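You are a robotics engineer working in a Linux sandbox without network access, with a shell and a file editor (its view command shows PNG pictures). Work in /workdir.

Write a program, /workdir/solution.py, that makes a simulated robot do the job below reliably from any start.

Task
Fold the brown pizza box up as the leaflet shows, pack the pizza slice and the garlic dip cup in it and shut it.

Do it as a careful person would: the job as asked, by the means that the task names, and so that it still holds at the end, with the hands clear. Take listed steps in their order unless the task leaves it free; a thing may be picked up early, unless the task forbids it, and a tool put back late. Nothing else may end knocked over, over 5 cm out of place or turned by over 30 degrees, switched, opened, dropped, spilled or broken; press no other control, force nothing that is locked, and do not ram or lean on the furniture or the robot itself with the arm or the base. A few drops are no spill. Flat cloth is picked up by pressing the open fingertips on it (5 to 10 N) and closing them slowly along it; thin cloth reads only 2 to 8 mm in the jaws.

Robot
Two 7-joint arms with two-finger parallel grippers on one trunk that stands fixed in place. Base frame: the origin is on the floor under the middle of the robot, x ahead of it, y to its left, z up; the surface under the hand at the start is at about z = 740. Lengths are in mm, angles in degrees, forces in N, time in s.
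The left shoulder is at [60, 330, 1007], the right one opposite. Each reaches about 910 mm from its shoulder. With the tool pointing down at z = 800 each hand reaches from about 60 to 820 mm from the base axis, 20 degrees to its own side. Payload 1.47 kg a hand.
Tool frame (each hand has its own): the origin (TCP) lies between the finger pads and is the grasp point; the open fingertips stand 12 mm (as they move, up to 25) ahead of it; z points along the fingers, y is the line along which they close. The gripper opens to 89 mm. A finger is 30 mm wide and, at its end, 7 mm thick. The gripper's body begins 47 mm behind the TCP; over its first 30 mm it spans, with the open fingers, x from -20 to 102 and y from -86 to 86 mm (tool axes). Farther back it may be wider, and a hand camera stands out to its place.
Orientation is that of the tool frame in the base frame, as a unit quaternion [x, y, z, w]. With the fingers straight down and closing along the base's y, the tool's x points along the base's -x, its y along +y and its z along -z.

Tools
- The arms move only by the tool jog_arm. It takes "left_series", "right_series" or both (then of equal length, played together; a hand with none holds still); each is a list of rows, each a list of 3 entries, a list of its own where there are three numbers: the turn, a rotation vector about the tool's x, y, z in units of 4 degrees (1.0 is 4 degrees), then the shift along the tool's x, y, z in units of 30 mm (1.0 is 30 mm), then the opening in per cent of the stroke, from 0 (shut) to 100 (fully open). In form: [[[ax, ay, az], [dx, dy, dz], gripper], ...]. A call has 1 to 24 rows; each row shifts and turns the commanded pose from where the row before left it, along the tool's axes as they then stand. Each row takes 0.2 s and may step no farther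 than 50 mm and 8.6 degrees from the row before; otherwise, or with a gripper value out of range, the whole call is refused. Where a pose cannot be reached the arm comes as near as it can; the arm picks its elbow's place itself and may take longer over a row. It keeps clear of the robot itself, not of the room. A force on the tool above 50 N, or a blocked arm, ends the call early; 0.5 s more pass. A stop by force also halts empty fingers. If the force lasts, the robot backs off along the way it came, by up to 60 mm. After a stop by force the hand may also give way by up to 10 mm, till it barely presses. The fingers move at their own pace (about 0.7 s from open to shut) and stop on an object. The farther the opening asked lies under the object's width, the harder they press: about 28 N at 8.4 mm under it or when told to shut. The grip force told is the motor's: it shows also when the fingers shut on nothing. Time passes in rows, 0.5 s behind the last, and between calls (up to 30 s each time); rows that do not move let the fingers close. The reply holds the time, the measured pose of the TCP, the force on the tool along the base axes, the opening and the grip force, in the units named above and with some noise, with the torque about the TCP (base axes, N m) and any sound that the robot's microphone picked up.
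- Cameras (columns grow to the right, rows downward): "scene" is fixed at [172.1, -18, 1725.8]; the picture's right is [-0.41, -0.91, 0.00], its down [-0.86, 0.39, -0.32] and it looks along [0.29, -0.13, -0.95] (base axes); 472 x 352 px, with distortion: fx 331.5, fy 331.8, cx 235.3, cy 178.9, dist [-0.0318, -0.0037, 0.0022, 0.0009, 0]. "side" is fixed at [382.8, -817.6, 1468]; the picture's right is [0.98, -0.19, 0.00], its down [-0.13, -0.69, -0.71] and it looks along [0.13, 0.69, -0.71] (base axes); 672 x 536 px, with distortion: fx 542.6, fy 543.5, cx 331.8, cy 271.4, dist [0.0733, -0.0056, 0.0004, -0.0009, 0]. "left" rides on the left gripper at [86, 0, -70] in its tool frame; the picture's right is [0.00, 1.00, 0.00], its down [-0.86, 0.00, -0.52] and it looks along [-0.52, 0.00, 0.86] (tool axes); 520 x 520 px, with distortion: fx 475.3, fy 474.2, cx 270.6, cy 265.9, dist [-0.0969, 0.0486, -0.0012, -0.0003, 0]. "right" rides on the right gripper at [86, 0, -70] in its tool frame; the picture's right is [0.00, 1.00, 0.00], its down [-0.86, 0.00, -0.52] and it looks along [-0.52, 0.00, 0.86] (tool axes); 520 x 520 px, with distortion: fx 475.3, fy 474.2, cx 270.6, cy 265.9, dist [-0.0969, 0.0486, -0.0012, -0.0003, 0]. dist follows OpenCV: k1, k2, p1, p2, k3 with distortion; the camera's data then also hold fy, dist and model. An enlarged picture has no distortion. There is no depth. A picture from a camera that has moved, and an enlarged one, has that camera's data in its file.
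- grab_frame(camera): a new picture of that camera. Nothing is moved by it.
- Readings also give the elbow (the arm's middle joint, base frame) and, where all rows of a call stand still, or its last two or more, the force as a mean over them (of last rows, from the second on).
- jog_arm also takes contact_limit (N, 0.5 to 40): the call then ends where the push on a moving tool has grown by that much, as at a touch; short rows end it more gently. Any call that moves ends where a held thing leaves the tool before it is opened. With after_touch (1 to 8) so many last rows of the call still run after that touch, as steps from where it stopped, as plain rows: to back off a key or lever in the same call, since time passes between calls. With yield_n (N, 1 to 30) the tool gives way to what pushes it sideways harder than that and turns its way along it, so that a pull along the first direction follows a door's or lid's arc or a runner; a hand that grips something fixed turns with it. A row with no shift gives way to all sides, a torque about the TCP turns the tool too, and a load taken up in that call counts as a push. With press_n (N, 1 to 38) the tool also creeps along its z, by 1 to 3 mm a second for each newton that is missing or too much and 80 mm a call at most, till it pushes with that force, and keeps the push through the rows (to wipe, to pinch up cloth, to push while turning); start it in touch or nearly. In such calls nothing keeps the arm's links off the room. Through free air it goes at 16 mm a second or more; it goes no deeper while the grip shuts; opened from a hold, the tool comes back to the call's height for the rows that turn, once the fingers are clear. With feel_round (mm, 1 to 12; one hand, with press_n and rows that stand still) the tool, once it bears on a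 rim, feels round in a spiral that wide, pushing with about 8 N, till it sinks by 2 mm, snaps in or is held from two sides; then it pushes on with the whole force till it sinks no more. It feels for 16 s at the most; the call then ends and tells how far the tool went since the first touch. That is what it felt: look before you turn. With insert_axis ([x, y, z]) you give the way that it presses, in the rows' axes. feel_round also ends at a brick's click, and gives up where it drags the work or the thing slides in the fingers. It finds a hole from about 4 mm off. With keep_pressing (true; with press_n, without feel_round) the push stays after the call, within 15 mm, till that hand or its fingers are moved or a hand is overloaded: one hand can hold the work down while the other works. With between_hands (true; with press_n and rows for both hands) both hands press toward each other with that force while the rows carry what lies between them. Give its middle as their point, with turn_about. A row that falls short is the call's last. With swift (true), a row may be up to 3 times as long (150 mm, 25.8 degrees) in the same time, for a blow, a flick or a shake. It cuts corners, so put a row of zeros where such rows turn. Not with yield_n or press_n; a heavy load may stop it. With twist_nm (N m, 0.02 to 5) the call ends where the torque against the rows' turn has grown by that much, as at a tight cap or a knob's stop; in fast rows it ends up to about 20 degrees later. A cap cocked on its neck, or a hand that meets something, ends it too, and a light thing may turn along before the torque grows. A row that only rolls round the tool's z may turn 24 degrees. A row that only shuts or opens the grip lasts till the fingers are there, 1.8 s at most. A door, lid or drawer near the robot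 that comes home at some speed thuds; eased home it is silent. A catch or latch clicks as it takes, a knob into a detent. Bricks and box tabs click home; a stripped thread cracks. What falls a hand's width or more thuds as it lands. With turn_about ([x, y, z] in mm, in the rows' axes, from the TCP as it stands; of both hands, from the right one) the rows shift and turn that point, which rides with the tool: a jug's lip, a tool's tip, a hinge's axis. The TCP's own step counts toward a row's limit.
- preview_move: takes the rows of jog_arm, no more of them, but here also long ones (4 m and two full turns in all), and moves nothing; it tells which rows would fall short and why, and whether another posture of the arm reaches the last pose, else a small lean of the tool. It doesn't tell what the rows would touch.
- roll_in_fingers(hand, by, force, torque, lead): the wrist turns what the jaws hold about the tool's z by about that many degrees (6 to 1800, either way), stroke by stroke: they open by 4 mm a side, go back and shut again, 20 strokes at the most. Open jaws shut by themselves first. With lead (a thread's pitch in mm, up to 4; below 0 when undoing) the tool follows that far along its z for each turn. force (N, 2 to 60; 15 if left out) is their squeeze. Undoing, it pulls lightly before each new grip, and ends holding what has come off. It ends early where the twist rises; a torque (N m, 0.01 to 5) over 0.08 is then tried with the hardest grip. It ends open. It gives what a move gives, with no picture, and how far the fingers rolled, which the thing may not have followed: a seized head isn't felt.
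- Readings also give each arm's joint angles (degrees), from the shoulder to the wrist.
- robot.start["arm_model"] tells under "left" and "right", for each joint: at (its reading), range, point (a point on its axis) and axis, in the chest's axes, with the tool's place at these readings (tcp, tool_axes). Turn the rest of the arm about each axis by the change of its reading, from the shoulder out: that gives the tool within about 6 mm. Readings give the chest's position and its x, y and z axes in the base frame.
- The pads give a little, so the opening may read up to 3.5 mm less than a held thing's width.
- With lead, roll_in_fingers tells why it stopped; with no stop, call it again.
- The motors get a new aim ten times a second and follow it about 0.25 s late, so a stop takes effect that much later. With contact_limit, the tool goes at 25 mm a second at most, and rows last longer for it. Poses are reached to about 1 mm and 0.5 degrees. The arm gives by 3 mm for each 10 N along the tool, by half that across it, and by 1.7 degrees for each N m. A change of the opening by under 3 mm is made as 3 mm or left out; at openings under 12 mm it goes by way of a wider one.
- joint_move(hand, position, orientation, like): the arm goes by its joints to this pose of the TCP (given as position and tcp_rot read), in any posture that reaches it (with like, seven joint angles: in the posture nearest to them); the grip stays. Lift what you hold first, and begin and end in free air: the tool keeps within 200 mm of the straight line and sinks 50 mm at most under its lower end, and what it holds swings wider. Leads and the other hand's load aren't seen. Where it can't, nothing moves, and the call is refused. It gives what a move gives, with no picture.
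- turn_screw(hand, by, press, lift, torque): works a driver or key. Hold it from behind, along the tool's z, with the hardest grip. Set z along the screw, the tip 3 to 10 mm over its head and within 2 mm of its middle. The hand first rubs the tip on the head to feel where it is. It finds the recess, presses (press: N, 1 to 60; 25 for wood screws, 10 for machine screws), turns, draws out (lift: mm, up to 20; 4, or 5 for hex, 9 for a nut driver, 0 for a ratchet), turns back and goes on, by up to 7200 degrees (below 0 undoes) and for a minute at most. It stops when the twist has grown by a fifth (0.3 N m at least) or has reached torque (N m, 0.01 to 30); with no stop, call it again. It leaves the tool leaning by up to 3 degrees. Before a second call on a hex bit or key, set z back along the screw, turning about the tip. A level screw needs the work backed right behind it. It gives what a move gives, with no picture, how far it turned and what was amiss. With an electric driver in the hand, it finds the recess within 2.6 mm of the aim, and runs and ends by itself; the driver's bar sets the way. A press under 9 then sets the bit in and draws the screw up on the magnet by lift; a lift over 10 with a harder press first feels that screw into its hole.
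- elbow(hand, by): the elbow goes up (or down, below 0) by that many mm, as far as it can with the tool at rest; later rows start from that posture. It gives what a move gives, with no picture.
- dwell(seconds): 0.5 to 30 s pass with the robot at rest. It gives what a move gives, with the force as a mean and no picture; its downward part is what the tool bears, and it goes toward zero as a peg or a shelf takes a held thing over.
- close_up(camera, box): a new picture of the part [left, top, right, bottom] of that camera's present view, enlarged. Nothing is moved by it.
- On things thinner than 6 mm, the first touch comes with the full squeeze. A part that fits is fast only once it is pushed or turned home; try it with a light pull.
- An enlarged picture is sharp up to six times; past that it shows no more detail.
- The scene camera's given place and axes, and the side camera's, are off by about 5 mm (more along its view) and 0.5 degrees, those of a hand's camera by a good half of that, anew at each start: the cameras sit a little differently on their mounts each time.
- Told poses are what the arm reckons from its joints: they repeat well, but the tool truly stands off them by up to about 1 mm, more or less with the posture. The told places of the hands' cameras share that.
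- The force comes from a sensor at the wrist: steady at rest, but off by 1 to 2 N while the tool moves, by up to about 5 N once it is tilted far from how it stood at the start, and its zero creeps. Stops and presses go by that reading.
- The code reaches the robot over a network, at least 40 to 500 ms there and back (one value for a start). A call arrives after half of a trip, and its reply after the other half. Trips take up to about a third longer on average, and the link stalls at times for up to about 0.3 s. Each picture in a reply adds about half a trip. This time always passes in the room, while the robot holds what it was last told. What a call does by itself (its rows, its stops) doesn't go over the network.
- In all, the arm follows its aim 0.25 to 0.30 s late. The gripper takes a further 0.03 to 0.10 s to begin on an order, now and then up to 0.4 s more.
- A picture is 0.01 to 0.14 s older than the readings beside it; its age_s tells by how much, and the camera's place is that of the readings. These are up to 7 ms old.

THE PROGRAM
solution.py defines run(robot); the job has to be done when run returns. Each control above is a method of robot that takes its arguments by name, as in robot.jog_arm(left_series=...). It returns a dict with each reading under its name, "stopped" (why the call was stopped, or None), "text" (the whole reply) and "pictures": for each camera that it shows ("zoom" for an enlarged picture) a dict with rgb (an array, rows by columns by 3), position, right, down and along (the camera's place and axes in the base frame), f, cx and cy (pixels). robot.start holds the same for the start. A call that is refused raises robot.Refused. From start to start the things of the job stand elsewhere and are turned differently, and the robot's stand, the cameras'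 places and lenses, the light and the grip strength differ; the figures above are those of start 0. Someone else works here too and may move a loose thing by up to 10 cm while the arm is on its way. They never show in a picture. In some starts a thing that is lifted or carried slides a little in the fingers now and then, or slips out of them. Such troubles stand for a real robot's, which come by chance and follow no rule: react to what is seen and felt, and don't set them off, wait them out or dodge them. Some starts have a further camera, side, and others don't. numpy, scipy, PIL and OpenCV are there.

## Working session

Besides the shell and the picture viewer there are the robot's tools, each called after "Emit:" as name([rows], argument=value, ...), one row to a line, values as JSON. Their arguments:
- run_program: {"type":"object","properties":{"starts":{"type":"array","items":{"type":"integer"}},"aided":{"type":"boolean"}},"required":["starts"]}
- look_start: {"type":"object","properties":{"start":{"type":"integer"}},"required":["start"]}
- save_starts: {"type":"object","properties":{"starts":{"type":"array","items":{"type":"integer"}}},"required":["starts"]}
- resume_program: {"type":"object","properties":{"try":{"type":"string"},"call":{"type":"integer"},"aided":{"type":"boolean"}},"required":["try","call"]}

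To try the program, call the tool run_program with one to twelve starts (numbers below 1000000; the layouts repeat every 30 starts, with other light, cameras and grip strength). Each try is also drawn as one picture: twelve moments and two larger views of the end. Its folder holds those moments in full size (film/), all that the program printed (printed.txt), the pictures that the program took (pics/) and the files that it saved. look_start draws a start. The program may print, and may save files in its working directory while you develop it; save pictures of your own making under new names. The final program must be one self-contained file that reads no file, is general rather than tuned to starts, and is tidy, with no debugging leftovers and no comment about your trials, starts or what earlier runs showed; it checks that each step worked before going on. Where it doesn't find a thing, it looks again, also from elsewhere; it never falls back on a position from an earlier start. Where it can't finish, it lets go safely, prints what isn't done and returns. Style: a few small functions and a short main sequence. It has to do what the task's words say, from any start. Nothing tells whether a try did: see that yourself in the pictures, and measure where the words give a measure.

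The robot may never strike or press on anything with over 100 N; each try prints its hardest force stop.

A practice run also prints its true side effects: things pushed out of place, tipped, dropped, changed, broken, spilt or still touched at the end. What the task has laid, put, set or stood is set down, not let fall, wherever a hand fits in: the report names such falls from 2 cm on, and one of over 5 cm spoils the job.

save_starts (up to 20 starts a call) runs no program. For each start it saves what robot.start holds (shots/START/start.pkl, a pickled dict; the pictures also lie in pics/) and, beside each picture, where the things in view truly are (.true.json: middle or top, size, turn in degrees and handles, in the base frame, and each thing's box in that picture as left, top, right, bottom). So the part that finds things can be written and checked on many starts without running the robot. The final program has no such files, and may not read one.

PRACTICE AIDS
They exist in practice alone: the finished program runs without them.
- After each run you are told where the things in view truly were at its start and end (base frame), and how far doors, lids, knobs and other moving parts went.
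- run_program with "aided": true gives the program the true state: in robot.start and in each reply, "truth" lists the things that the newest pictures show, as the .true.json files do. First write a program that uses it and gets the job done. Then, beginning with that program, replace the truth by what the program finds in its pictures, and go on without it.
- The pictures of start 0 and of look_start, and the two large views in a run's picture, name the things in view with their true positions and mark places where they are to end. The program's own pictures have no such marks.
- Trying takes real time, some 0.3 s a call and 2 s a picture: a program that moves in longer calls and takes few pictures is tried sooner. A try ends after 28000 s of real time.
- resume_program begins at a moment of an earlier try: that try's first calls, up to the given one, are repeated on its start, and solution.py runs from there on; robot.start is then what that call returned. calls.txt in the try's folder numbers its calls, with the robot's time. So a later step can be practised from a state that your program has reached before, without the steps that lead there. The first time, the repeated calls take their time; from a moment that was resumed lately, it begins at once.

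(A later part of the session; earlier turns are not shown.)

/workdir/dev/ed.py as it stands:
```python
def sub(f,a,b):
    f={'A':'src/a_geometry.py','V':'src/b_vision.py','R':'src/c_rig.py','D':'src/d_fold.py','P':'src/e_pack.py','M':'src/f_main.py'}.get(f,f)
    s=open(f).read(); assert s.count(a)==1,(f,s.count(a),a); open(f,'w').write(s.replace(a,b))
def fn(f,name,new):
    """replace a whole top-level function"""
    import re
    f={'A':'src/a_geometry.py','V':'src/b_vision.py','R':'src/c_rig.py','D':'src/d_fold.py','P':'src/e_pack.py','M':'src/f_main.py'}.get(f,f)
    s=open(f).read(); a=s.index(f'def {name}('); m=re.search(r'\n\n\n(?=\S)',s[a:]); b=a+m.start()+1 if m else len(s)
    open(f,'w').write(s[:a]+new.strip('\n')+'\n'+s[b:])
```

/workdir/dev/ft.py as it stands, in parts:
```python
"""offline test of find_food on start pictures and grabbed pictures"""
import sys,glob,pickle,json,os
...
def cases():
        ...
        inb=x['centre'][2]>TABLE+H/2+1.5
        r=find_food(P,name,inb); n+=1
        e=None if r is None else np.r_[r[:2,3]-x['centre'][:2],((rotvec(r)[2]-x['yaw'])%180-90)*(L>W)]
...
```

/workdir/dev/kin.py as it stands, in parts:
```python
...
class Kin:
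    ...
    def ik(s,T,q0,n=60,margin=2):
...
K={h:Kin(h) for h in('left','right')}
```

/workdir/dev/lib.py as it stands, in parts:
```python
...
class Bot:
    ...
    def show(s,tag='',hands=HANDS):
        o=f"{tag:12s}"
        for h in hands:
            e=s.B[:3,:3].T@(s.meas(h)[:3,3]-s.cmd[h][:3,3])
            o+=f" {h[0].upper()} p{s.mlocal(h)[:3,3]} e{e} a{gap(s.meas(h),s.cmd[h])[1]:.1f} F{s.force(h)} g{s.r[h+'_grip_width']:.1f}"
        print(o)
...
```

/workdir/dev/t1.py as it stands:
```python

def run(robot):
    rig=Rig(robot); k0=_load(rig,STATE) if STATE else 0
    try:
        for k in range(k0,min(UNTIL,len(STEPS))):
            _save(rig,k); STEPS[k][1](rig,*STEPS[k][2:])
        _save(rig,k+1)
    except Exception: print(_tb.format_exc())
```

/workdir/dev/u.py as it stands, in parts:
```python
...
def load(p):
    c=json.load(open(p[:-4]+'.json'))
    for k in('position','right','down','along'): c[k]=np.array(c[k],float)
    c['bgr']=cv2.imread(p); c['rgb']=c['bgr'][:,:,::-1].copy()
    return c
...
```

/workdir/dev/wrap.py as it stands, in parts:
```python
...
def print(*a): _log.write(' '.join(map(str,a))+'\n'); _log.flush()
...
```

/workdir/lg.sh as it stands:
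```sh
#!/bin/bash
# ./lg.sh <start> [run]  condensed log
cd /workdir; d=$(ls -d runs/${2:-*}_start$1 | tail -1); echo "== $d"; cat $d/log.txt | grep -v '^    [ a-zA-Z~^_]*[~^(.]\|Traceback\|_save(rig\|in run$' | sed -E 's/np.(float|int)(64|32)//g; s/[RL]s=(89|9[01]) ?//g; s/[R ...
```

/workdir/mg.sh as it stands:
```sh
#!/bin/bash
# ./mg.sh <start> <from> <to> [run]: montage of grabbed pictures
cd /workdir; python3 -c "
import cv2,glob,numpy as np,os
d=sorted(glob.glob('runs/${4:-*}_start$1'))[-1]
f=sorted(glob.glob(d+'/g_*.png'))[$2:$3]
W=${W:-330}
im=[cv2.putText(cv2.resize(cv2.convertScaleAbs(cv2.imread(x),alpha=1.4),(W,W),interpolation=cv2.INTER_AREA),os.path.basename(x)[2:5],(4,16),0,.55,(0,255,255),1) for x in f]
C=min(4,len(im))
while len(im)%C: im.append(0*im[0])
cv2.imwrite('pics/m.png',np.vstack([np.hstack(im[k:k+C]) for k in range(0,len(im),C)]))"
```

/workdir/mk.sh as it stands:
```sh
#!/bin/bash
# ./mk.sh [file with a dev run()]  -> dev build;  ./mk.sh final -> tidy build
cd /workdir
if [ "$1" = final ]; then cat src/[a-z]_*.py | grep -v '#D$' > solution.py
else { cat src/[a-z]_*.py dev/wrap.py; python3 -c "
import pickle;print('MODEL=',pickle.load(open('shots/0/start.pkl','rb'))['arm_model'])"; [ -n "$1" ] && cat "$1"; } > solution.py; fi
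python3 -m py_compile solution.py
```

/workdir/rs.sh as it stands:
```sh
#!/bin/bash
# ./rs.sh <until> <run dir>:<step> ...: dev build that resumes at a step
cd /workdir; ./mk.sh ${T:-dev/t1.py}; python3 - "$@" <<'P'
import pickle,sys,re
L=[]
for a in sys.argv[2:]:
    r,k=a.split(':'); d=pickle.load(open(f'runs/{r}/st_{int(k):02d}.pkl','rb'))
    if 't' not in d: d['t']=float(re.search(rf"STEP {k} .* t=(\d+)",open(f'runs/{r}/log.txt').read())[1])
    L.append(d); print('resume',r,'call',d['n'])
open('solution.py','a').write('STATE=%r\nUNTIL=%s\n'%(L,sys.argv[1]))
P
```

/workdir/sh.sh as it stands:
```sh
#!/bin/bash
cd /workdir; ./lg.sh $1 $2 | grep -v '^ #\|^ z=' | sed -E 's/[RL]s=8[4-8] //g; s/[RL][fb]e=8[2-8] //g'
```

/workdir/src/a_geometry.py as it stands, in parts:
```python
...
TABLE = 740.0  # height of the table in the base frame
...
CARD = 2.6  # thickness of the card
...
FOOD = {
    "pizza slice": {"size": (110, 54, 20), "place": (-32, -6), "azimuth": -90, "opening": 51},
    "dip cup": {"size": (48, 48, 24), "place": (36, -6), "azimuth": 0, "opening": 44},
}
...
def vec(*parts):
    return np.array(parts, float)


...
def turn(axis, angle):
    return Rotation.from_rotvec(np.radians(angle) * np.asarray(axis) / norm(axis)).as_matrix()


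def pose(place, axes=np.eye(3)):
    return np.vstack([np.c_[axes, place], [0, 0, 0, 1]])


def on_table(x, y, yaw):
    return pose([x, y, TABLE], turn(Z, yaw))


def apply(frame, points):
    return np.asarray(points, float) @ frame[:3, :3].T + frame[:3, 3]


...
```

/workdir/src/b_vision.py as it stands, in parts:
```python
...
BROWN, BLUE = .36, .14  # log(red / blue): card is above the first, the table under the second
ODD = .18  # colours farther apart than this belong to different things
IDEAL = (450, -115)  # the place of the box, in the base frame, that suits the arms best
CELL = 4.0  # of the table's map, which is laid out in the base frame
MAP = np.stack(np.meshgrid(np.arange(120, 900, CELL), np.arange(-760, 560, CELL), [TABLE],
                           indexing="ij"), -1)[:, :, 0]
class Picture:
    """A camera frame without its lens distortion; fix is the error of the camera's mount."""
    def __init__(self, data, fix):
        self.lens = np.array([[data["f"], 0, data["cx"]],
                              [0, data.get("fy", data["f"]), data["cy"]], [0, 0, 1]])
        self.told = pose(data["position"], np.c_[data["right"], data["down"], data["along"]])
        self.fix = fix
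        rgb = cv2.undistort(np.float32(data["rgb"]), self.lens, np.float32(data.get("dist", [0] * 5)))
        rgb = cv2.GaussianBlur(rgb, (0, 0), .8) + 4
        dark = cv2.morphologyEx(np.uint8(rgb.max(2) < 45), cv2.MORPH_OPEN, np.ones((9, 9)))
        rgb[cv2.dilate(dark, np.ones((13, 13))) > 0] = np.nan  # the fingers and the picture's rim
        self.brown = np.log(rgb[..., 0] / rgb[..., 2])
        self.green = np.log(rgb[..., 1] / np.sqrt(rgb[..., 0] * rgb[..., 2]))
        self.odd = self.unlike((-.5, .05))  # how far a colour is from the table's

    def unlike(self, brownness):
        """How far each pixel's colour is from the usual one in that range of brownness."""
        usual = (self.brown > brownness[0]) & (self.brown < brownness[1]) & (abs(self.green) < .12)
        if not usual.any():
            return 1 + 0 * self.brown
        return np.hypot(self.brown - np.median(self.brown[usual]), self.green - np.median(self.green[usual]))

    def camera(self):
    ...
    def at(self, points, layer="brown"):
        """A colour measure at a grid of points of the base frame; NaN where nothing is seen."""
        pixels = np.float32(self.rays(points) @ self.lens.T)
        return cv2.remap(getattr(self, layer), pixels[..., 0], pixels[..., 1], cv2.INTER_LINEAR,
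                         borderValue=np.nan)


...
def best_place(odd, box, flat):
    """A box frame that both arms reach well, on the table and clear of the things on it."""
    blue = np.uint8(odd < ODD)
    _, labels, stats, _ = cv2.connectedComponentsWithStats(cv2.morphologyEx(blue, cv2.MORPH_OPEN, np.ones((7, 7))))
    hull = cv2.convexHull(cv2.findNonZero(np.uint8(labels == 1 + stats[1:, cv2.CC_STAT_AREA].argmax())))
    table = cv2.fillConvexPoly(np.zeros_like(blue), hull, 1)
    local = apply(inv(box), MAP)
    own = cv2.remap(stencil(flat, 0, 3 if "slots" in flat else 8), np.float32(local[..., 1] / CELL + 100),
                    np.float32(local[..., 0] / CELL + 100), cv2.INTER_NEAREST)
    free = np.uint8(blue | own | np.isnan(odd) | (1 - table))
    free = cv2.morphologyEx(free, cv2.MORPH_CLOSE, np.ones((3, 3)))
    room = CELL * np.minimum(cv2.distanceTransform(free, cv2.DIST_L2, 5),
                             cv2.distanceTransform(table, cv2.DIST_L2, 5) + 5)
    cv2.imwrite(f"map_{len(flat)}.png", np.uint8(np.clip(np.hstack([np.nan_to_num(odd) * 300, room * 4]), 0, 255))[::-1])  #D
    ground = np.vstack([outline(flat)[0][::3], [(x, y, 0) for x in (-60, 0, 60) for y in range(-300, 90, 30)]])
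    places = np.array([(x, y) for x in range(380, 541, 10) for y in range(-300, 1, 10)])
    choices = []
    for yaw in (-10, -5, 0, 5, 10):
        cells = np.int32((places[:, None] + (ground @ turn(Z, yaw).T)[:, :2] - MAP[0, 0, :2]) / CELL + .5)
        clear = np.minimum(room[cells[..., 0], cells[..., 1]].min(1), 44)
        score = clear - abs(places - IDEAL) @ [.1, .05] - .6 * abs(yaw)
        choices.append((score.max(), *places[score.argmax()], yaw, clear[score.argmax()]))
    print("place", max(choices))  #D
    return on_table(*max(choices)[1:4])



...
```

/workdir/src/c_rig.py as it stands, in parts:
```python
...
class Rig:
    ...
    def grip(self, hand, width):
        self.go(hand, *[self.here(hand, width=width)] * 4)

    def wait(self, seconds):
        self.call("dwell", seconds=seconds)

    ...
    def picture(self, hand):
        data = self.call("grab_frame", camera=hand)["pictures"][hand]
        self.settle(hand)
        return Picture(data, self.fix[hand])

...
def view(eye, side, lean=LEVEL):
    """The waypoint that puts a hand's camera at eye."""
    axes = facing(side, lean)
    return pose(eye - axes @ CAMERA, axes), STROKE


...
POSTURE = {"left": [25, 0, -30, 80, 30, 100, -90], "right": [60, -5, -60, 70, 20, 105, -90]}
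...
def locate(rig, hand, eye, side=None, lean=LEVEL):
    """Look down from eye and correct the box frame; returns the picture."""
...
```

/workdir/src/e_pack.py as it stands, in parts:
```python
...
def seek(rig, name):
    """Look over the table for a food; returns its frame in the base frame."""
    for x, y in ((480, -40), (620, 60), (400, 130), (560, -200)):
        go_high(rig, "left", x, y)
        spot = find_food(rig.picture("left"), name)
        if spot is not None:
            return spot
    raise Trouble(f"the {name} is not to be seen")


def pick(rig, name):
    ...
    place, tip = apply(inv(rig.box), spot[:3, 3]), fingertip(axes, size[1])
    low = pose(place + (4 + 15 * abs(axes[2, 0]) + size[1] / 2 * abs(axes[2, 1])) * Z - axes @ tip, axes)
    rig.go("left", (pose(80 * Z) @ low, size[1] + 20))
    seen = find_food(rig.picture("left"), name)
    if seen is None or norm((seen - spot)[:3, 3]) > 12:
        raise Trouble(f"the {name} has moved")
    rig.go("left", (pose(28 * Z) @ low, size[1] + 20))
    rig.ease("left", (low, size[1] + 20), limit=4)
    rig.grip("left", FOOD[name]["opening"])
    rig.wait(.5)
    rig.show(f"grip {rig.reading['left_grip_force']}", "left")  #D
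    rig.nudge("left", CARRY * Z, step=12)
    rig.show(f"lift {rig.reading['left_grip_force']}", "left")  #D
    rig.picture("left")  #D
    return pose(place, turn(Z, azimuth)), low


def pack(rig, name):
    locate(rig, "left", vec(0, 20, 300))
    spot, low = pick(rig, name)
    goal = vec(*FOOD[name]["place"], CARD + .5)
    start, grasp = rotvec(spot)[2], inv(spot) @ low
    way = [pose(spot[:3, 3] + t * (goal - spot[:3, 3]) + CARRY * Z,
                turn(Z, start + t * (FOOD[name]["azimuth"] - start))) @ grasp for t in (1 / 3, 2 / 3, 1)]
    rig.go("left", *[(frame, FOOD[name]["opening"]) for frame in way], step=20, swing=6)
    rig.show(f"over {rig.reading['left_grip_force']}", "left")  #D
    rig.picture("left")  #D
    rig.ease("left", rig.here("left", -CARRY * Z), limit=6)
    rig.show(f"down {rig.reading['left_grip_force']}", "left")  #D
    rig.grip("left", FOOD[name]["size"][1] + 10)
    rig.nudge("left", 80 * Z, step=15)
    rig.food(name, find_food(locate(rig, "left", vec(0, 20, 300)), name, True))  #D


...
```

View /workdir/pics/m.png

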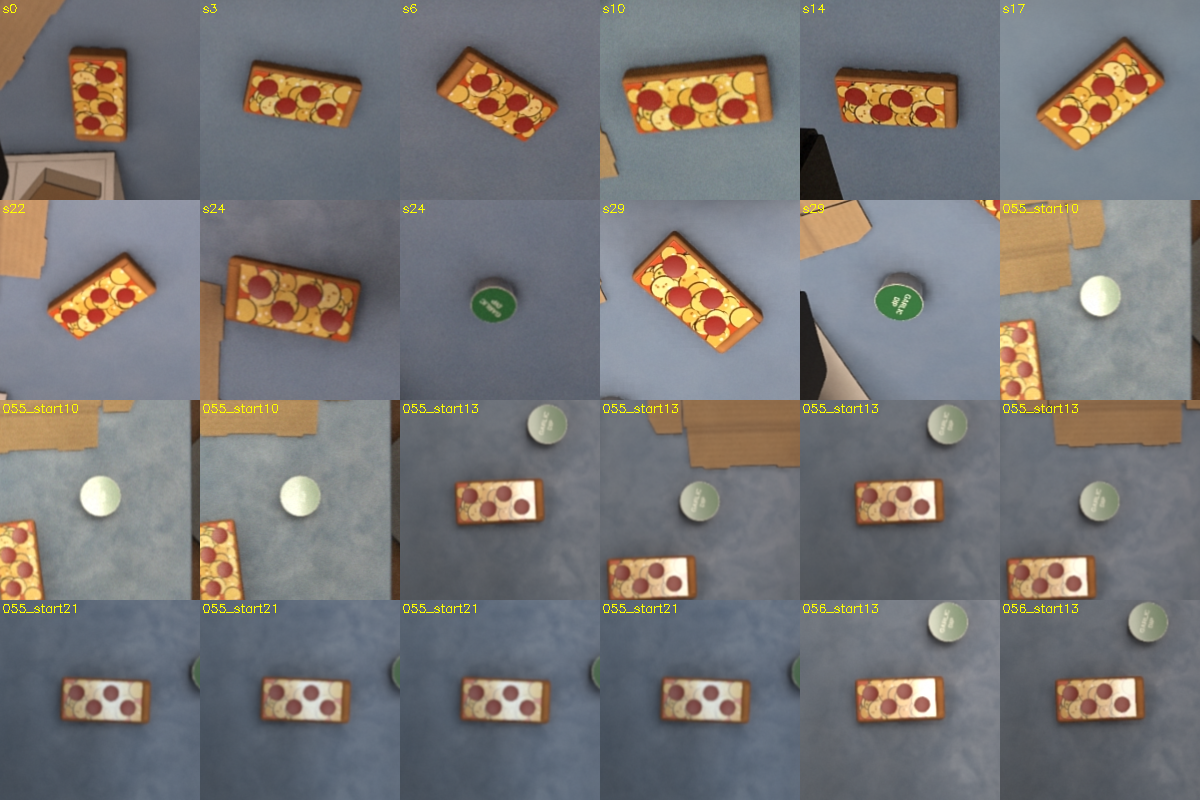

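```bash
cd /workdir; cat > /tmp/st.py <<'E'
import sys; sys.argv=['x','043']
src=open('dev/ft.py').read().split('crops=[]')[0]; exec(src)
R={'pizza slice':[], 'dip cup':[]}
for tag,p,fix,t,box in cases():
    if tag[0]!='s' and tag[:3]<'039': continue
    P=None
    for name,full in(('pizza slice','pizza slice'),('dip cup','garlic dip cup')):
        x=[k for k in t if k['name']==full]
        if not x: continue
        x=x[0]; P=P or Picture(p,fix); L,W,H=FOOD[name]['size']
        rgb=cv2.GaussianBlur(cv2.undistort(np.float32(p['rgb']),P.lens,np.float32(p['dist'])),(0,0),.8)+4; P.light=np.log(rgb.mean(2))
        u=(P.brown>-.5)&(P.brown<.05)&(abs(P.green)<.12); b0,g0,l0=(np.median(v[u]) for v in(P.brown,P.green,P.light))
        G=np.array([[a*(L/2-5),b*(W/2-5),H/2] for a in np.linspace(-1,1,21) for b in np.linspace(-1,1,21) if L>W or a*a+b*b<1])
        c=apply(pose(x['centre'],turn(Z,x['yaw']+90)),G)[None]
        if np.isnan(P.at(c)).any(): continue
        ring=apply(pose(x['centre']),[[75*np.cos(a),75*np.sin(a),0] for a in np.arange(0,6.28,.1)])[None]
        q=lambda v:np.nanpercentile(v,[10,50,90])
        R[name].append(np.r_[q(P.at(c)-b0),q(P.at(c,'green')-g0),q(P.at(c,'light')-l0),q(P.at(c,'odd')),np.nanmedian(P.at(ring,'light'))-l0,np.nanmedian(P.at(ring,'odd')),b0,g0])
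np.set_printoptions(precision=2)
for n,v in R.items():
    v=np.array(v); print(n,len(v),'brown3 green3 light3 odd3 ringlight ringodd b0 g0'); print(np.percentile(v,[0,5,50,95,100],axis=0))
    print(v[np.argsort(v[:,9])[:5]])
E
python3 /tmp/st.py
```

```text
pizza slice 82 brown3 green3 light3 odd3 ringlight ringodd b0 g0
[[ 0.16  0.53  0.79 -0.45  0.01  0.06 -0.56 -0.15  0.18  0.16  0.53  0.8  -0.07  0.01 -0.28 -0.03]
 [ 0.25  0.57  0.84 -0.43  0.02  0.07 -0.48 -0.08  0.26  0.25  0.58  0.85 -0.04  0.01 -0.25 -0.03]
 [ 0.66  0.84  1.12 -0.2   0.1   0.17 -0.24  0.12  0.37  0.67  0.85  1.14  0.03  0.01 -0.11 -0.01]
 [ 0.96  1.28  1.63 -0.17  0.16  0.28 -0.04  0.37  0.85  0.98  1.29  1.68  0.07  0.02 -0.08  0.02]
 [ 1.02  1.34  1.72 -0.16  0.16  0.32  0.01  0.49  0.87  1.03  1.36  1.75  0.09  0.05 -0.06  0.03]]
[[ 0.16  0.65  0.89 -0.17  0.03  0.09 -0.01  0.35  0.78  0.16  0.66  0.9   0.03  0.01 -0.11 -0.01]
 [ 0.17  0.53  0.84 -0.17  0.01  0.07 -0.12  0.49  0.75  0.17  0.53  0.85  0.03  0.02 -0.16 -0.  ]
 [ 0.21  0.54  0.84 -0.16  0.02  0.06 -0.12  0.49  0.8   0.21  0.55  0.85  0.03  0.02 -0.17 -0.  ]
 [ 0.24  0.54  0.86 -0.17  0.02  0.06 -0.12  0.49  0.82  0.24  0.55  0.86  0.03  0.02 -0.17 -0.  ]
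 [ 0.25  0.66  1.01 -0.17  0.04  0.09 -0.04  0.35  0.85  0.25  0.67  1.02  0.03  0.01 -0.11 -0.01]]
dip cup 88 brown3 green3 light3 odd3 ringlight ringodd b0 g0
[[ 0.04  0.08  0.22 -0.02  0.    0.09 -1.13 -0.89 -0.33  0.09  0.13  0.24 -0.3   0.01 -0.25 -0.03]
 [ 0.06  0.09  0.22 -0.02  0.02  0.09 -0.85 -0.78 -0.24  0.1   0.18  0.24 -0.19  0.01 -0.24 -0.03]
 [ 0.15  0.2   0.26  0.12  0.25  0.31 -0.22 -0.12  0.2   0.31  0.35  0.39  0.03  0.03 -0.11 -0.01]
 [ 0.24  0.25  0.33  0.23  0.63  0.67  0.32  0.52  0.6   0.37  0.64  0.68  0.14  0.05 -0.08  0.02]
 [ 0.26  0.28  0.35  0.25  0.66  0.69  0.49  0.7   0.82  0.4   0.66  0.69  0.16  0.63 -0.06  0.03]]
[[ 0.09  0.13  0.23 -0.02  0.    0.09  0.31  0.47  0.49  0.09  0.13  0.24  0.01  0.04 -0.09  0.02]
 [ 0.09  0.17  0.22 -0.02  0.02  0.09  0.32  0.51  0.54  0.09  0.17  0.24 -0.    0.05 -0.08  0.02]
 [ 0.09  0.17  0.22 -0.02  0.02  0.09  0.32  0.51  0.54  0.09  0.17  0.24  0.01  0.05 -0.08  0.02]
 [ 0.09  0.17  0.22 -0.02  0.02  0.09  0.32  0.51  0.54  0.09  0.17  0.24  0.    0.04 -0.08  0.02]
 [ 0.09  0.17  0.22 -0.02  0.02  0.09  0.32  0.51  0.54  0.09  0.17  0.24  0.    0.04 -0.08  0.02]]
```

```bash
cd /workdir; python3 - <<'E'
import sys; sys.path.insert(0,'dev')
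from ed import *
sub('V','''        self.odd = self.unlike((-.5, .05))  # how far a colour is from the table's

    def unlike(self, brownness):
        """How far each pixel's colour is from the usual one in that range of brownness."""
        usual = (self.brown > brownness[0]) & (self.brown < brownness[1]) & (abs(self.green) < .12)
        if not usual.any():
            return 1 + 0 * self.brown
        return np.hypot(self.brown - np.median(self.brown[usual]), self.green - np.median(self.green[usual]))
''','''        table = (self.brown > -.5) & (self.brown < .05) & (abs(self.green) < .12)
        brown, green, light = (layer - (np.median(layer[table]) if table.any() else 0)
                               for layer in (self.brown, self.green, np.log(rgb.mean(2))))
        self.odd = np.hypot(brown, green)  # how far a colour is from the table's
        self.thing = self.odd + np.maximum(0, light - .1) / 2  # counting glare too
''')
fn('V','find_food','''
def find_food(picture, name):
    """The frame under a food that lies on the table, with x along its length, or None."""
    length, width, height = FOOD[name]["size"]
    grid = cv2.resize(MAP, None, fx=2, fy=2) + height * Z
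    thing = picture.at(grid, "thing")
    mask = cv2.morphologyEx(np.uint8(thing > ODD), cv2.MORPH_CLOSE, np.ones((3, 3)))
    depth = cv2.distanceTransform(mask, cv2.DIST_L2, 5) * CELL / 2
    count, labels = cv2.connectedComponents(np.uint8(depth > 14))  # cores, so that neighbours part
    for core in (labels == label for label in range(1, count)):
        middle, sides, yaw = cv2.minAreaRect(np.float32(grid[core][:, :2]))
        extra = np.sort(sides) + 28 - (width, length)
        away = cv2.distanceTransform(np.uint8(~core), cv2.DIST_L2, 5) * CELL / 2
        alone = (thing[(away > 20) & (away < 30)] < ODD).mean() > .5
        red = (picture.at(grid, "green")[core] < RED).mean() > .1
        if -10 < extra.min() and extra.max() < 25 and alone and red == (name == "pizza slice"):
            return on_table(*middle, yaw + 90 * (sides[1] > sides[0]))
    return None
''')
sub('V','''ODD = .18''','''RED = -.12  # log(green / other colours) is under this on the pepperoni
ODD = .18''')
sub('dev/ft.py','find_food(P,name,inb)','find_food(P,name)')
sub('dev/ft.py','max()<7','max()<(14 if tag[0]=="s" else 6)')
E
sed -i 's/^    return on_table(\*max(choices)\[1:4\])$/&/' src/b_vision.py; python3 - <<'E'
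import re
for f in ('b_vision','d_fold'):
    s=open(f'/workdir/src/{f}.py').read(); open(f'/workdir/src/{f}.py','w').write(re.sub(r'\n{4,}','\n\n\n',s))
E
time python3 dev/ft.py 039 | tail -40
```

```text
s24 pizza slice None
041_start13/g_032 dip cup None
041_start13/g_038 dip cup [-6.1 -3.6  0. ]
041_start13/g_127 dip cup [-2. -6. -0.]
055_start21/g_007 pizza slice [-6.  0.  3.]
055_start21/g_033 pizza slice [-6.6 -0.2  0.5]
055_start21/g_033 dip cup [-6.  0.  0.]
055_start21/g_058 pizza slice [-6.  0.  3.]
055_start21/g_083 pizza slice [-6.  0.  3.]
158 of 167
real	0m56.300s
user	0m52.895s
sys	0m7.794s
```

View /workdir/pics/m.png

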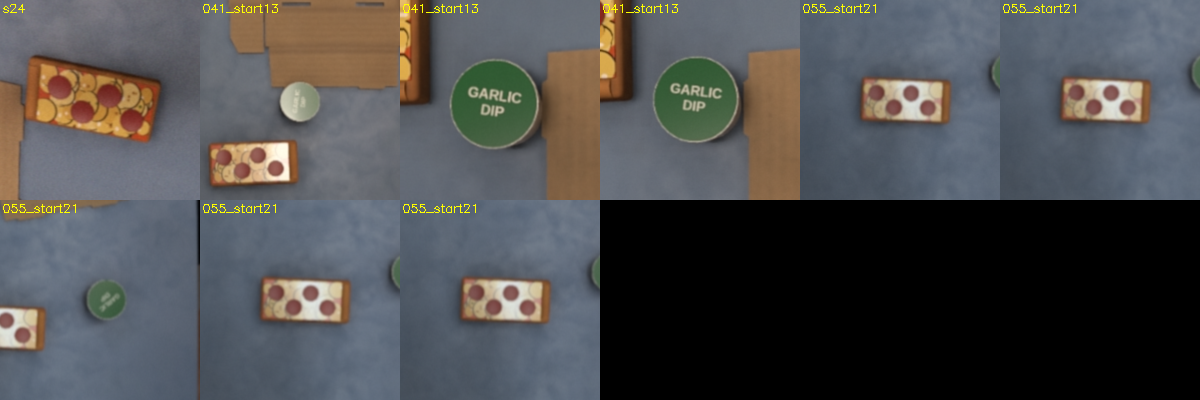

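```bash
cd /workdir; python3 - <<'E'
import sys; sys.path.insert(0,'dev')
from ed import *
sub('V','def find_food(picture, name):','def find_food(picture, box, name):')
sub('V','''    thing = picture.at(grid, "thing")
    mask = cv2.morphologyEx(np.uint8(thing > ODD), cv2.MORPH_CLOSE, np.ones((3, 3)))
''','''    thing = picture.at(grid, "thing")
    beside = (abs(apply(inv(box), grid)[..., :2] - (0, -110)) > (90, 207)).any(2)
    mask = cv2.morphologyEx(np.uint8(beside & (thing > ODD)), cv2.MORPH_CLOSE, np.ones((3, 3)))
''')
open('src/b_vision.py','a').write('''

def find_packed(picture, box, name):
    """The places in the box (N x 3) at which a food's telling colour shows."""
    grid = np.stack(np.meshgrid(*[np.arange(-80, 81, 2)] * 2, [CARD + FOOD[name]["size"][2]]), -1)[:, :, 0]
    brown, green = (picture.at(apply(box, grid), layer) for layer in ("brown", "green"))
    mask = green < RED if name == "pizza slice" else (brown < BROWN) & (green > -.03)
    size = 4 if name == "pizza slice" else 13  # in cells: under a round of pepperoni, over glare on the cheese
    return grid[cv2.morphologyEx(np.uint8(mask), cv2.MORPH_OPEN, np.ones((size, size))) > 0]
''')
sub('dev/ft.py','find_food(P,name)','find_food(P,on_table(0,0,0) if box is None else box,name)')
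s=open('src/e_pack.py').read()
s=s.replace('find_food(rig.picture("left"), name)','find_food(rig.picture("left"), rig.box, name)')
s=s.replace('((480, -40), (620, 60), (400, 130), (560, -200))','((510, 0), (540, -130), (420, 110))')
s=s.replace('''    rig.food(name, find_food(locate(rig, "left", vec(0, 20, 300)), name, True))  #D
''','''    seen = find_packed(locate(rig, "left", vec(0, 20, 300)), rig.box, name)
    rig.food(name, None)  #D
    print("   seen", len(seen), seen.mean(0) if len(seen) else "")  #D
''')
open('src/e_pack.py','w').write(s)
E
./rs.sh 99 059_start13:15 058_start2:14; cat > /tmp/k.py <<'E'
import sys; sys.path.insert(0,'/workdir/dev')
from kin import *
g={}; exec(''.join(l for f in sorted(__import__('glob').glob('/workdir/src/[a-z]_*.py')) for l in open(f) if not l.rstrip().endswith('#D')),g); globals().update(g)
for x,y in ((510, 0), (540, -130), (420, 110),(560,0),(600,0),(540,100),(560,-90),(420,90)):
    f,_=view(vec(x,y+200,TABLE+600),-Y); print(x,y,K['left'].ik(f,POSTURE['left']))
E
python3 /tmp/k.py
```

```text
resume 059_start13 call 365
resume 058_start2 call 363
510 0 (array([ 24.4,   1. , -30.6,  77.1,  32.3, 103.4, -88.8]), np.float64(0.005169183242736075))
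540 -130 (array([ 30.7,   9.3, -23.7,  68.9,  34.7,  96.6, -76.6]), np.float64(0.019997621108986348))
420 110 (array([ 21.1, -14.2, -35.8,  88.7,  23.2, 109. , -96.9]), np.float64(0.024505174171083596))
560 0 (array([ 19.8,  14.6, -33.7,  61.6,  40.8, 109.1, -90.7]), np.float64(0.013922641210030404))
600 0 (array([ 10.7,  28.1, -32.9,  42.3,  50. , 115.8, -88.3]), np.float64(0.14692326027012284))
540 100 (array([  11.3,   16.1,  -40.2,   59.4,   42.8,  117.8, -101.7]), np.float64(0.05075654533003235))
560 -90 (array([ 26.5,  13.6, -27.4,  63.3,  38.1, 101.7, -81.3]), np.float64(0.019932739877125752))
420 90 (array([ 22.3, -15.8, -33.6,  90.6,  22.9, 107. , -93.9]), np.float64(0.016443855297413483))
```

Emit:
resume_program(try="059_start13", call=365, aided=true)

```text
start 13: the program ran to its end; ended at 691 s after 33 calls; force stops 0; side effects: none; picture: runs/060_start13/film.png
truly, at the start (base frame, mm): brown pizza box middle [369.0, -182.0, 741.0], turned -178.0 degrees; pizza slice middle [493.0, 158.0, 750.0], turned 92.0 degrees; brown pizza box inside top [369.0, -183.0, 743.0], turned -178.0 degrees; garlic dip cup middle [434.0, 63.0, 752.0], turned -105.0 degrees; pizza box leaflet middle [728.0, -173.0, 873.0], turned -72.0 degrees; brown pizza box left back ear middle [484.0, -293.0, 741.0], turned to 0.0 degrees (shut 90.0, open 0.0); brown pizza box inner wall middle [363.0, -12.0, 741.0], turned to 0.0 degrees (shut 90.0, open 0.0); brown pizza box wall top middle [364.0, -39.0, 741.0], turned to -0.0 degrees (shut 90.0, open 0.0); brown pizza box left front ear middle [475.0, -60.0, 741.0], turned to -0.0 degrees (shut 90.0, open 0.0); brown pizza box left side middle [480.0, -178.0, 741.0], turned to 0.0 degrees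 (shut 90.0, open 0.0); brown pizza box left lid wing middle [478.0, -407.0, 741.0], turned to 0.0 degrees (shut 90.0, open 0.0); brown pizza box front wall middle [365.0, -66.0, 741.0], turned to -0.0 degrees (shut 90.0, open 0.0); brown pizza box back wall middle [373.0, -297.0, 741.0], turned to -0.0 degrees (shut 90.0, open 0.0); brown pizza box lid middle [377.0, -408.0, 741.0], turned to 0.0 degrees (shut 90.0, open 0.0); brown pizza box right front ear middle [254.0, -68.0, 741.0], turned to -0.0 degrees (shut 90.0, open 0.0); brown pizza box lid flap middle [381.0, -514.0, 741.0], turned to 0.0 degrees (shut 90.0, open 0.0)
truly, at the end (base frame, mm): brown pizza box middle [452.0, -118.0, 741.0], turned 179.0 degrees; pizza slice middle [418.0, -125.0, 753.0], turned -1.0 degrees; brown pizza box inside top [452.0, -120.0, 743.0], turned 179.0 degrees; garlic dip cup middle [434.0, 63.0, 752.0], turned -105.0 degrees; brown pizza box wall top middle [454.0, -30.0, 790.0], turned to 81.8 degrees (shut 90.0, open 0.0); brown pizza box lid flap middle [446.0, -394.0, 883.0], turned to 55.5 degrees (shut 90.0, open 0.0); brown pizza box front wall middle [454.0, -26.0, 766.0], turned to 89.5 degrees (shut 90.0, open 0.0); brown pizza box inner wall middle [454.0, -33.0, 767.0], turned to 97.3 degrees (shut 90.0, open 0.0); brown pizza box right side middle [366.0, -116.0, 766.0], turned to 90.9 degrees (shut 90.0, open 0.0); brown pizza box lid middle [448.0, -322.0, 816.0], turned to -0.5 degrees (shut 90.0, open 0.0); brown pizza box left side middle [539.0, -120.0, 766.0], turned to 89.1 degrees (shut 90.0, open 0.0); brown pizza box right lid wing middle [367.0, -312.0, 833.0], turned to 94.7 degrees (shut 90.0, open 0.0); brown pizza box left lid wing middle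 [529.0, -316.0, 834.0], turned to 93.1 degrees (shut 90.0, open 0.0); brown pizza box right back ear middle [391.0, -207.0, 765.0], turned to 86.7 degrees (shut 90.0, open 0.0); brown pizza box left back ear middle [510.0, -210.0, 766.0], turned to 86.0 degrees (shut 90.0, open 0.0); brown pizza box back wall middle [450.0, -230.0, 755.0], turned to 34.0 degrees (shut 90.0, open 0.0)
truly, parts that move: brown pizza box left back ear turns from 90 (shut) to 0 (open) degrees: 0 at the start, 0 to 86 on the way, 86 at the end; brown pizza box inner wall turns from 90 (shut) to 0 (open) degrees: 0 at the start, 0 to 97.3 on the way, 97.3 at the end; brown pizza box wall top turns from 90 (shut) to 0 (open) degrees: -0 at the start, -0 to 81.8 on the way, 81.8 at the end; brown pizza box left front ear turns from 90 (shut) to 0 (open) degrees: -0 at the start, -0 to 89.6 on the way, 89.6 at the end; brown pizza box left side turns from 90 (shut) to 0 (open) degrees: 0 at the start, 0 to 89.2 on the way, 89.1 at the end; brown pizza box left lid wing turns from 90 (shut) to 0 (open) degrees: 0 at the start, 0 to 93.2 on the way, 93.1 at the end; brown pizza box front wall turns from 90 (shut) to 0 (open) degrees: -0 at the start, -0 to 89.5 on the way, 89.5 at the end; brown pizza box back wall turns from 90 (shut) to 0 (open) degrees: -0 at the start, -0.2 to 83.9 on the way, 34 at the end
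```

```bash
cd /workdir; sed -i 's/\/\/g'"'"'$/\/\/g; s\/ fw=(89|90) wt=8[0-9] iw=9[0-9]\/\/'"'"'/' sh.sh; cat sh.sh; ./sh.sh 13
```

```text
#!/bin/bash
cd /workdir; ./lg.sh $1 $2 | grep -v '^ #\|^ z=' | sed -E 's/[RL]s=8[4-8] //g; s/[RL][fb]e=8[2-8] //g; s/ fw=(89|90) wt=8[0-9] iw=9[0-9]//'
== runs/060_start13
STEP 15 pack the slice #365 t=645 at [450.2 -117.1] -1
locate 56 #367 t=646 box[1.2 0.7] yaw0.1 | bw=34 Rw=95 Lw=93 fl=56
food #373 pizza slice true(box)[36.8 277.5 10.] yaw3 tilt0 err[-0.8 0.3] 0.9
grip 0.6 L p[35.8 277.3 25.7] e[-0.2 -0.5 -0.1] F[-0.2 -0.7 1.4] g51.2 | fw=90 wt=82 bw=34 Rw=95 Lw=93 fl=56
lift 1.0 L p[35.6 277.6 87.2] e[-0.3 -0.2 -0.6] F[-0.7 -0.4 -0.8] g50.8 | fw=90 wt=82 bw=34 Rw=95 Lw=93 fl=56
over 1.5 L p[-33.1 -6.6 92.4] e[-1.1 -0.6 1.5] F[-0.2 0.2 -0.3] g50.8 | fw=90 wt=82 bw=34 Rw=95 Lw=93 fl=56
down 0.2 L p[-33.4 -6.5 30.1] e[-0.3 0.1 -0.3] F[-0.5 -0.2 -0.5] g50.8 | bw=34 Rw=95 fl=56
locate 56 #388 t=677 box[1.1 0.1] yaw0.0 | bw=34 Rw=95 Lw=93 fl=56
food #388 pizza slice - true(box)[-32.8 -7.6 13.] yaw90 tilt0
 seen 259 [-32.3 -10.6 22.6]
STEP 16 pack the cup #388 t=677 at [450.9 -118.] -1
locate 56 #390 t=678 box[0.7 0.2] yaw0.0 | bw=34 Rw=95 Lw=93 fl=56
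food #396 dip cup true(box)[-20.5 180.8 12.] yaw166 tilt0 err[-2. 0.] -75.0
 line 917, in pack
 spot, low = pick(rig, name)
 line 903, in pick
<run_path>.Trouble: the dip cup has moved
```

```bash
cd /workdir; W=400 ./mg.sh 13 -9 99 060; python3 - <<'E'
import json,glob,collections
C=collections.Counter()
for f in glob.glob('shots/*/**/*.true.json',recursive=True):
    d=json.load(open(f)); d=d['things'] if isinstance(d,dict) else d
    for t in d:
        if t['name'] in('pizza slice','garlic dip cup','brown pizza box'): C[t['name'],str(t.get('size'))]+=1; last=t
print(C,last)
E
```

```text
Counter({('brown pizza box', '[173.0, 183.0, 3.0]'): 120, ('pizza slice', '[54.0, 110.0, 20.0]'): 120, ('garlic dip cup', '[48.0, 48.0, 24.0]'): 120}) {'name': 'garlic dip cup', 'centre': [593.0, 333.0, 752.0], 'size': [48.0, 48.0, 24.0], 'yaw': -110.0, 'tilt': 0, 'foot_top_z': [740.0, 764.0], 'box': [357, 272, 405, 321]}
```

View /workdir/pics/m.png

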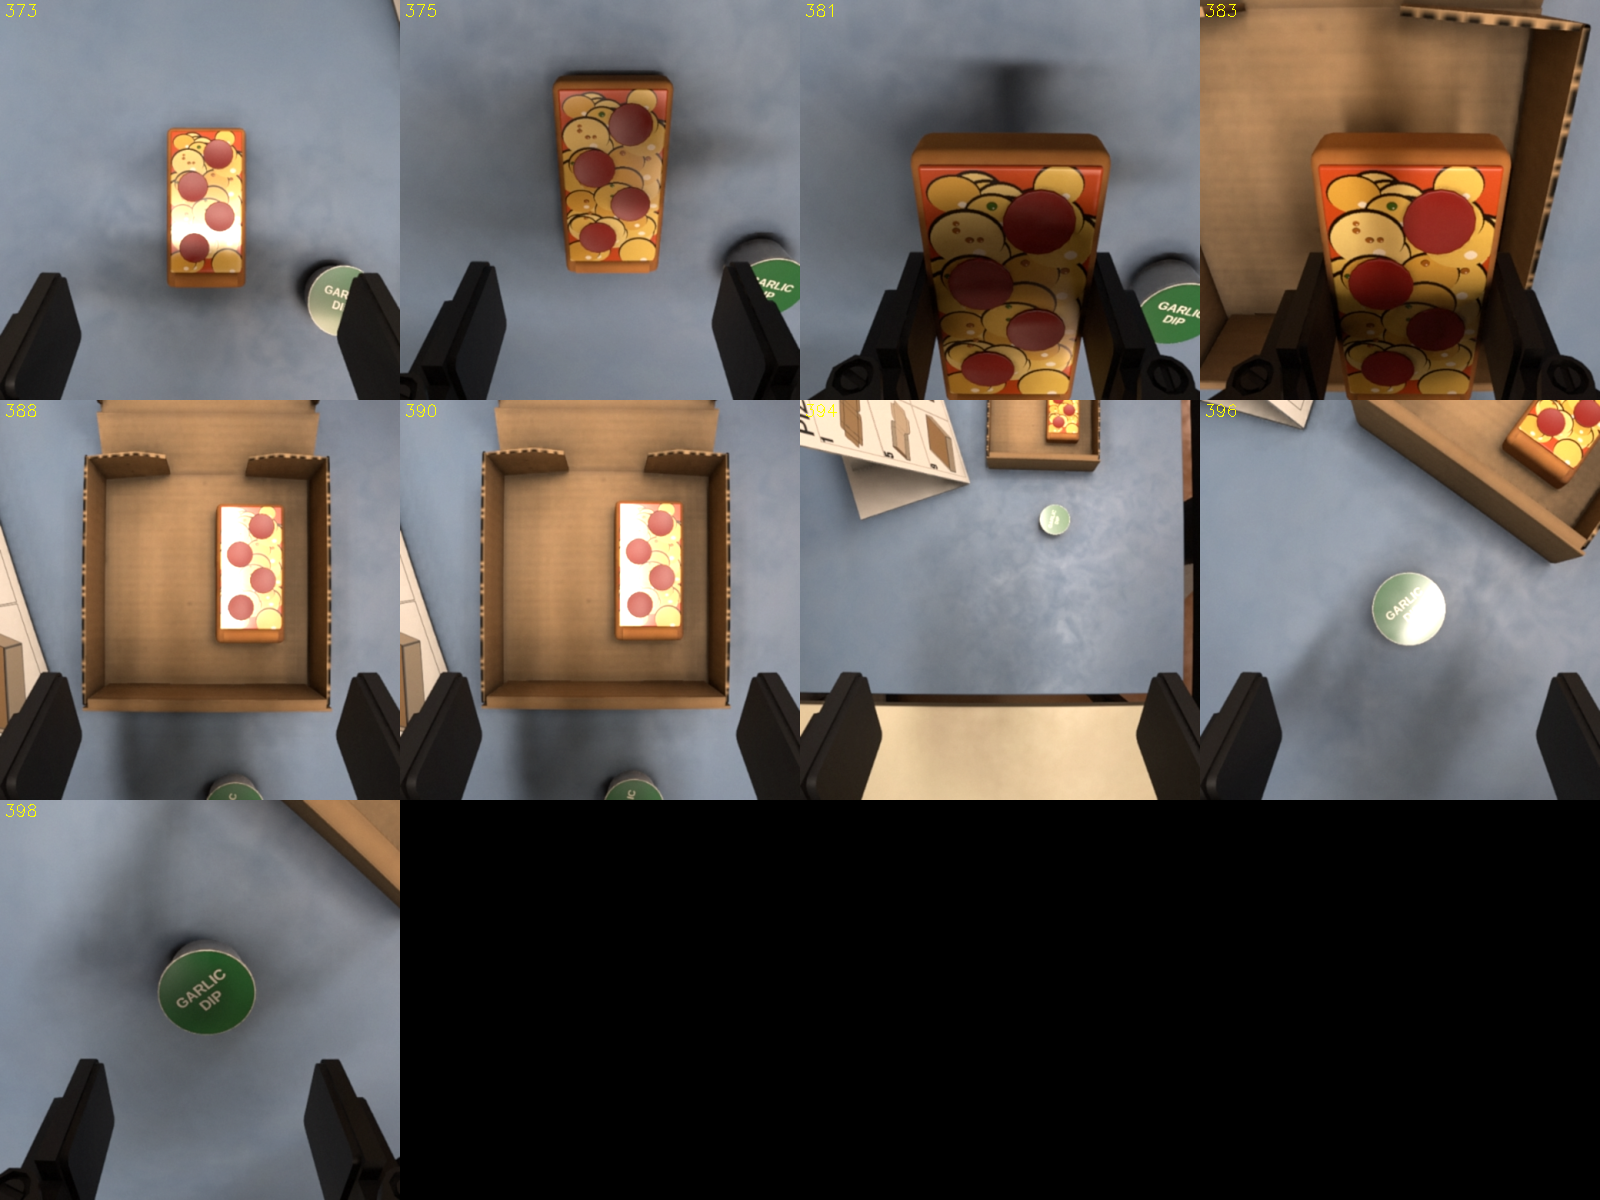

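```bash
cd /workdir; python3 - <<'E'
import sys; sys.path.insert(0,'dev')
from ed import *
sub('V','np.uint8(rgb.max(2) < 45)','np.uint8((rgb.max(2) < 45) & (np.ptp(rgb, 2) < 14))')
sub('P','''    rig.grip("left", FOOD[name]["opening"])
    rig.wait(.5)
''','''    for w in (size[1] + 3, size[1], size[1] - 3):  #D
        rig.grip("left", w)  #D
        rig.wait(.5)  #D
        rig.show(f"grip {w} {rig.reading['left_grip_force']}", "left")  #D
    rig.grip("left", FOOD[name]["opening"])
    rig.wait(.5)
''')
sub('A','"opening": 51','"opening": 48')
sub('A','"opening": 44','"opening": 42')
E
python3 - <<'E'
import sys; sys.argv=['x']
exec(open('/workdir/dev/ft.py').read().split('def cases')[0])
d=pickle.load(open('/workdir/runs/060_start13/g_398.pkl','rb')); p=dict(d['pic'],rgb=cv2.imread('/workdir/runs/060_start13/g_398.png')[:,:,::-1])
print(p['rgb'][270,290],p['rgb'][450,110]); print(find_food(Picture(p,d['fix']['left']),d['box'],'dip cup'))
E
./rs.sh 99 059_start13:15 058_start2:14
```

```text
[22 41 20] [19 18 19]
[[  0.  -1.   0. 432.]
 [  1.   0.   0.  62.]
 [  0.   0.   1. 740.]
 [  0.   0.   0.   1.]]
resume 059_start13 call 365
resume 058_start2 call 363
```

Emit:
resume_program(try="058_start2", call=363, aided=true)

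```text
start 2: the program ran to its end; ended at 752 s after 51 calls; force stops 0; side effects: pizza slice is still touched; picture: runs/061_start2/film.png
truly, at the start (base frame, mm): brown pizza box middle [523.0, -254.0, 741.0], turned 180.0 degrees; pizza slice middle [547.0, 105.0, 750.0], turned -133.0 degrees; brown pizza box inside top [523.0, -256.0, 743.0], turned 180.0 degrees; garlic dip cup middle [598.0, -4.0, 752.0], turned -122.0 degrees; brown pizza box right side middle [412.0, -254.0, 741.0], turned to 0.0 degrees (shut 90.0, open 0.0); brown pizza box right back ear middle [412.0, -369.0, 741.0], turned to 0.0 degrees (shut 90.0, open 0.0); brown pizza box right front ear middle [413.0, -136.0, 741.0], turned to -0.0 degrees (shut 90.0, open 0.0); brown pizza box inner wall middle [524.0, -84.0, 741.0], turned to 0.0 degrees (shut 90.0, open 0.0); brown pizza box wall top middle [523.0, -111.0, 741.0], turned to -0.0 degrees (shut 90.0, open 0.0); brown pizza box back wall middle [523.0, -370.0, 741.0], turned to -0.0 degrees (shut 90.0, open 0.0); brown pizza box front wall middle [523.0, -138.0, 741.0], turned to -0.0 degrees (shut 90.0, open 0.0); brown pizza box right lid wing middle [421.0, -483.0, 741.0], turned to 0.0 degrees (shut 90.0, open 0.0); brown pizza box lid middle [522.0, -480.0, 741.0], turned to 0.0 degrees (shut 90.0, open 0.0); brown pizza box left side middle [634.0, -254.0, 741.0], turned to 0.0 degrees (shut 90.0, open 0.0); brown pizza box left back ear middle [633.0, -370.0, 741.0], turned to 0.0 degrees (shut 90.0, open 0.0); brown pizza box left front ear middle [634.0, -137.0, 741.0], turned to -0.0 degrees (shut 90.0, open 0.0)
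truly, at the end (base frame, mm): brown pizza box middle [453.0, -123.0, 741.0], turned -180.0 degrees; pizza slice middle [420.0, -129.0, 754.0], turned -180.0 degrees; garlic dip cup middle [598.0, -4.0, 752.0], turned -122.0 degrees; brown pizza box right side middle [366.0, -123.0, 766.0], turned to 90.3 degrees (shut 90.0, open 0.0); brown pizza box right back ear middle [394.0, -213.0, 765.0], turned to 86.2 degrees (shut 90.0, open 0.0); brown pizza box inner wall middle [452.0, -38.0, 767.0], turned to 96.4 degrees (shut 90.0, open 0.0); brown pizza box right front ear middle [395.0, -35.0, 765.0], turned to 89.6 degrees (shut 90.0, open 0.0); brown pizza box wall top middle [452.0, -34.0, 790.0], turned to 82.7 degrees (shut 90.0, open 0.0); brown pizza box front wall middle [452.0, -31.0, 766.0], turned to 89.4 degrees (shut 90.0, open 0.0); brown pizza box back wall middle [453.0, -234.0, 755.0], turned to 33.3 degrees (shut 90.0, open 0.0); brown pizza box left side middle [539.0, -122.0, 766.0], turned to 89.4 degrees (shut 90.0, open 0.0); brown pizza box lid flap middle [454.0, -401.0, 881.0], turned to 55.1 degrees (shut 90.0, open 0.0); brown pizza box left back ear middle [513.0, -212.0, 766.0], turned to 86.5 degrees (shut 90.0, open 0.0); brown pizza box left front ear middle [510.0, -34.0, 766.0], turned to 89.6 degrees (shut 90.0, open 0.0); brown pizza box lid middle [454.0, -327.0, 815.0], turned to -0.6 degrees (shut 90.0, open 0.0); brown pizza box right lid wing middle [372.0, -320.0, 832.0], turned to 92.1 degrees (shut 90.0, open 0.0)
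truly, parts that move: brown pizza box right side turns from 90 (shut) to 0 (open) degrees: 0 at the start, 0 to 90.5 on the way, 90.3 at the end; brown pizza box right back ear turns from 90 (shut) to 0 (open) degrees: 0 at the start, -32.7 to 151.3 on the way, 86.2 at the end; brown pizza box right front ear turns from 90 (shut) to 0 (open) degrees: -0 at the start, -0 to 91.9 on the way, 89.6 at the end; brown pizza box inner wall turns from 90 (shut) to 0 (open) degrees: 0 at the start, 0 to 109.5 on the way, 96.4 at the end; brown pizza box wall top turns from 90 (shut) to 0 (open) degrees: -0 at the start, -0 to 98.2 on the way, 82.7 at the end; brown pizza box back wall turns from 90 (shut) to 0 (open) degrees: -0 at the start, -1.4 to 82.2 on the way, 33.3 at the end; brown pizza box front wall turns from 90 (shut) to 0 (open) degrees: -0 at the start, -0 to 90.5 on the way, 89.4 at the end; brown pizza box right lid wing turns from 90 (shut) to 0 (open) degrees: 0 at the start, 0 to 156.9 on the way, 92.1 at the end
```

```bash
cd /workdir; ./sh.sh 2
```

```text
== runs/061_start2
STEP 14 back wall #363 t=649 at [452.3 -122.1] 1
locate 60 #369 t=658 box[0.8 0.1] yaw-0.4 | Lw=92 fl=68
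hold L p[0.3 21.7 29.7] F[-0.7 0.9 14.8] g44.4 | fl=68
flap R p[13.1 -323. 39.8] e[0.2 -0.6 -0.3] F[0.6 -0.2 0.5] g2.9 | Lw=92 fl=75
upright L p[-0.4 21.2 29.8] e[-0.7 -0.5 0.1] F[-0.8 0.5 14.6] g44.4 R p[12.1 -60.8 246.7] e[-0.7 -0.3 -1.1] F[2.9 0.2 0.9] g3.1 | bw=82 lid=10 fl=48
STEP 15 pack the slice #389 t=715 at [452.2 -122.1] 0
locate 56 #391 t=716 box[0.5 -0.1] yaw-0.4 | Rw=92 Lw=92 fl=55
food #397 pizza slice true(box)[96.2 227.2 10.] yaw137 tilt0 err[-0.5 -0.5] 0.7
grip 57 0.1 L p[96.2 227.1 26.4] e[0.6 0.4 0.6] F[0.1 0.2 0.4] g56.9 | bw=33 Rw=92 Lw=92 fl=55
grip 54 0.6 L p[96.2 227.1 26.4] e[0.6 0.4 0.6] F[0. 0.1 0.5] g54.0 | bw=33 Rw=92 Lw=92 fl=55
grip 51 1.5 L p[96.3 227.1 26.8] e[0.7 0.4 1.] F[0.3 0.3 1.5] g50.4 | bw=33 Rw=92 Lw=92 fl=55
grip 1.8 L p[96.2 227.1 26.9] e[0.6 0.4 1.1] F[-0.3 0.3 0.9] g48.5 | bw=33 Rw=92 Lw=92 fl=55
lift 2.1 L p[95.8 226.7 88.] e[0.1 0. 0.2] F[-0.1 0.2 -0.4] g48.5 | bw=33 Rw=92 Lw=92 fl=55
over 2.4 L p[-32. -5.2 91.] e[0. 0.8 0.1] F[0.3 -0. -0.8] g48.5 | bw=33 Rw=92 fl=55
RESIST L p[-32.2 -6.2 35.2] F[0.1 0.2 -0.3] g48.5 | bw=33 lid=-1 Rw=92 fl=55
 line 929, in pack
 line 392, in ease
<run_path>.Trouble: something resists the left hand
```

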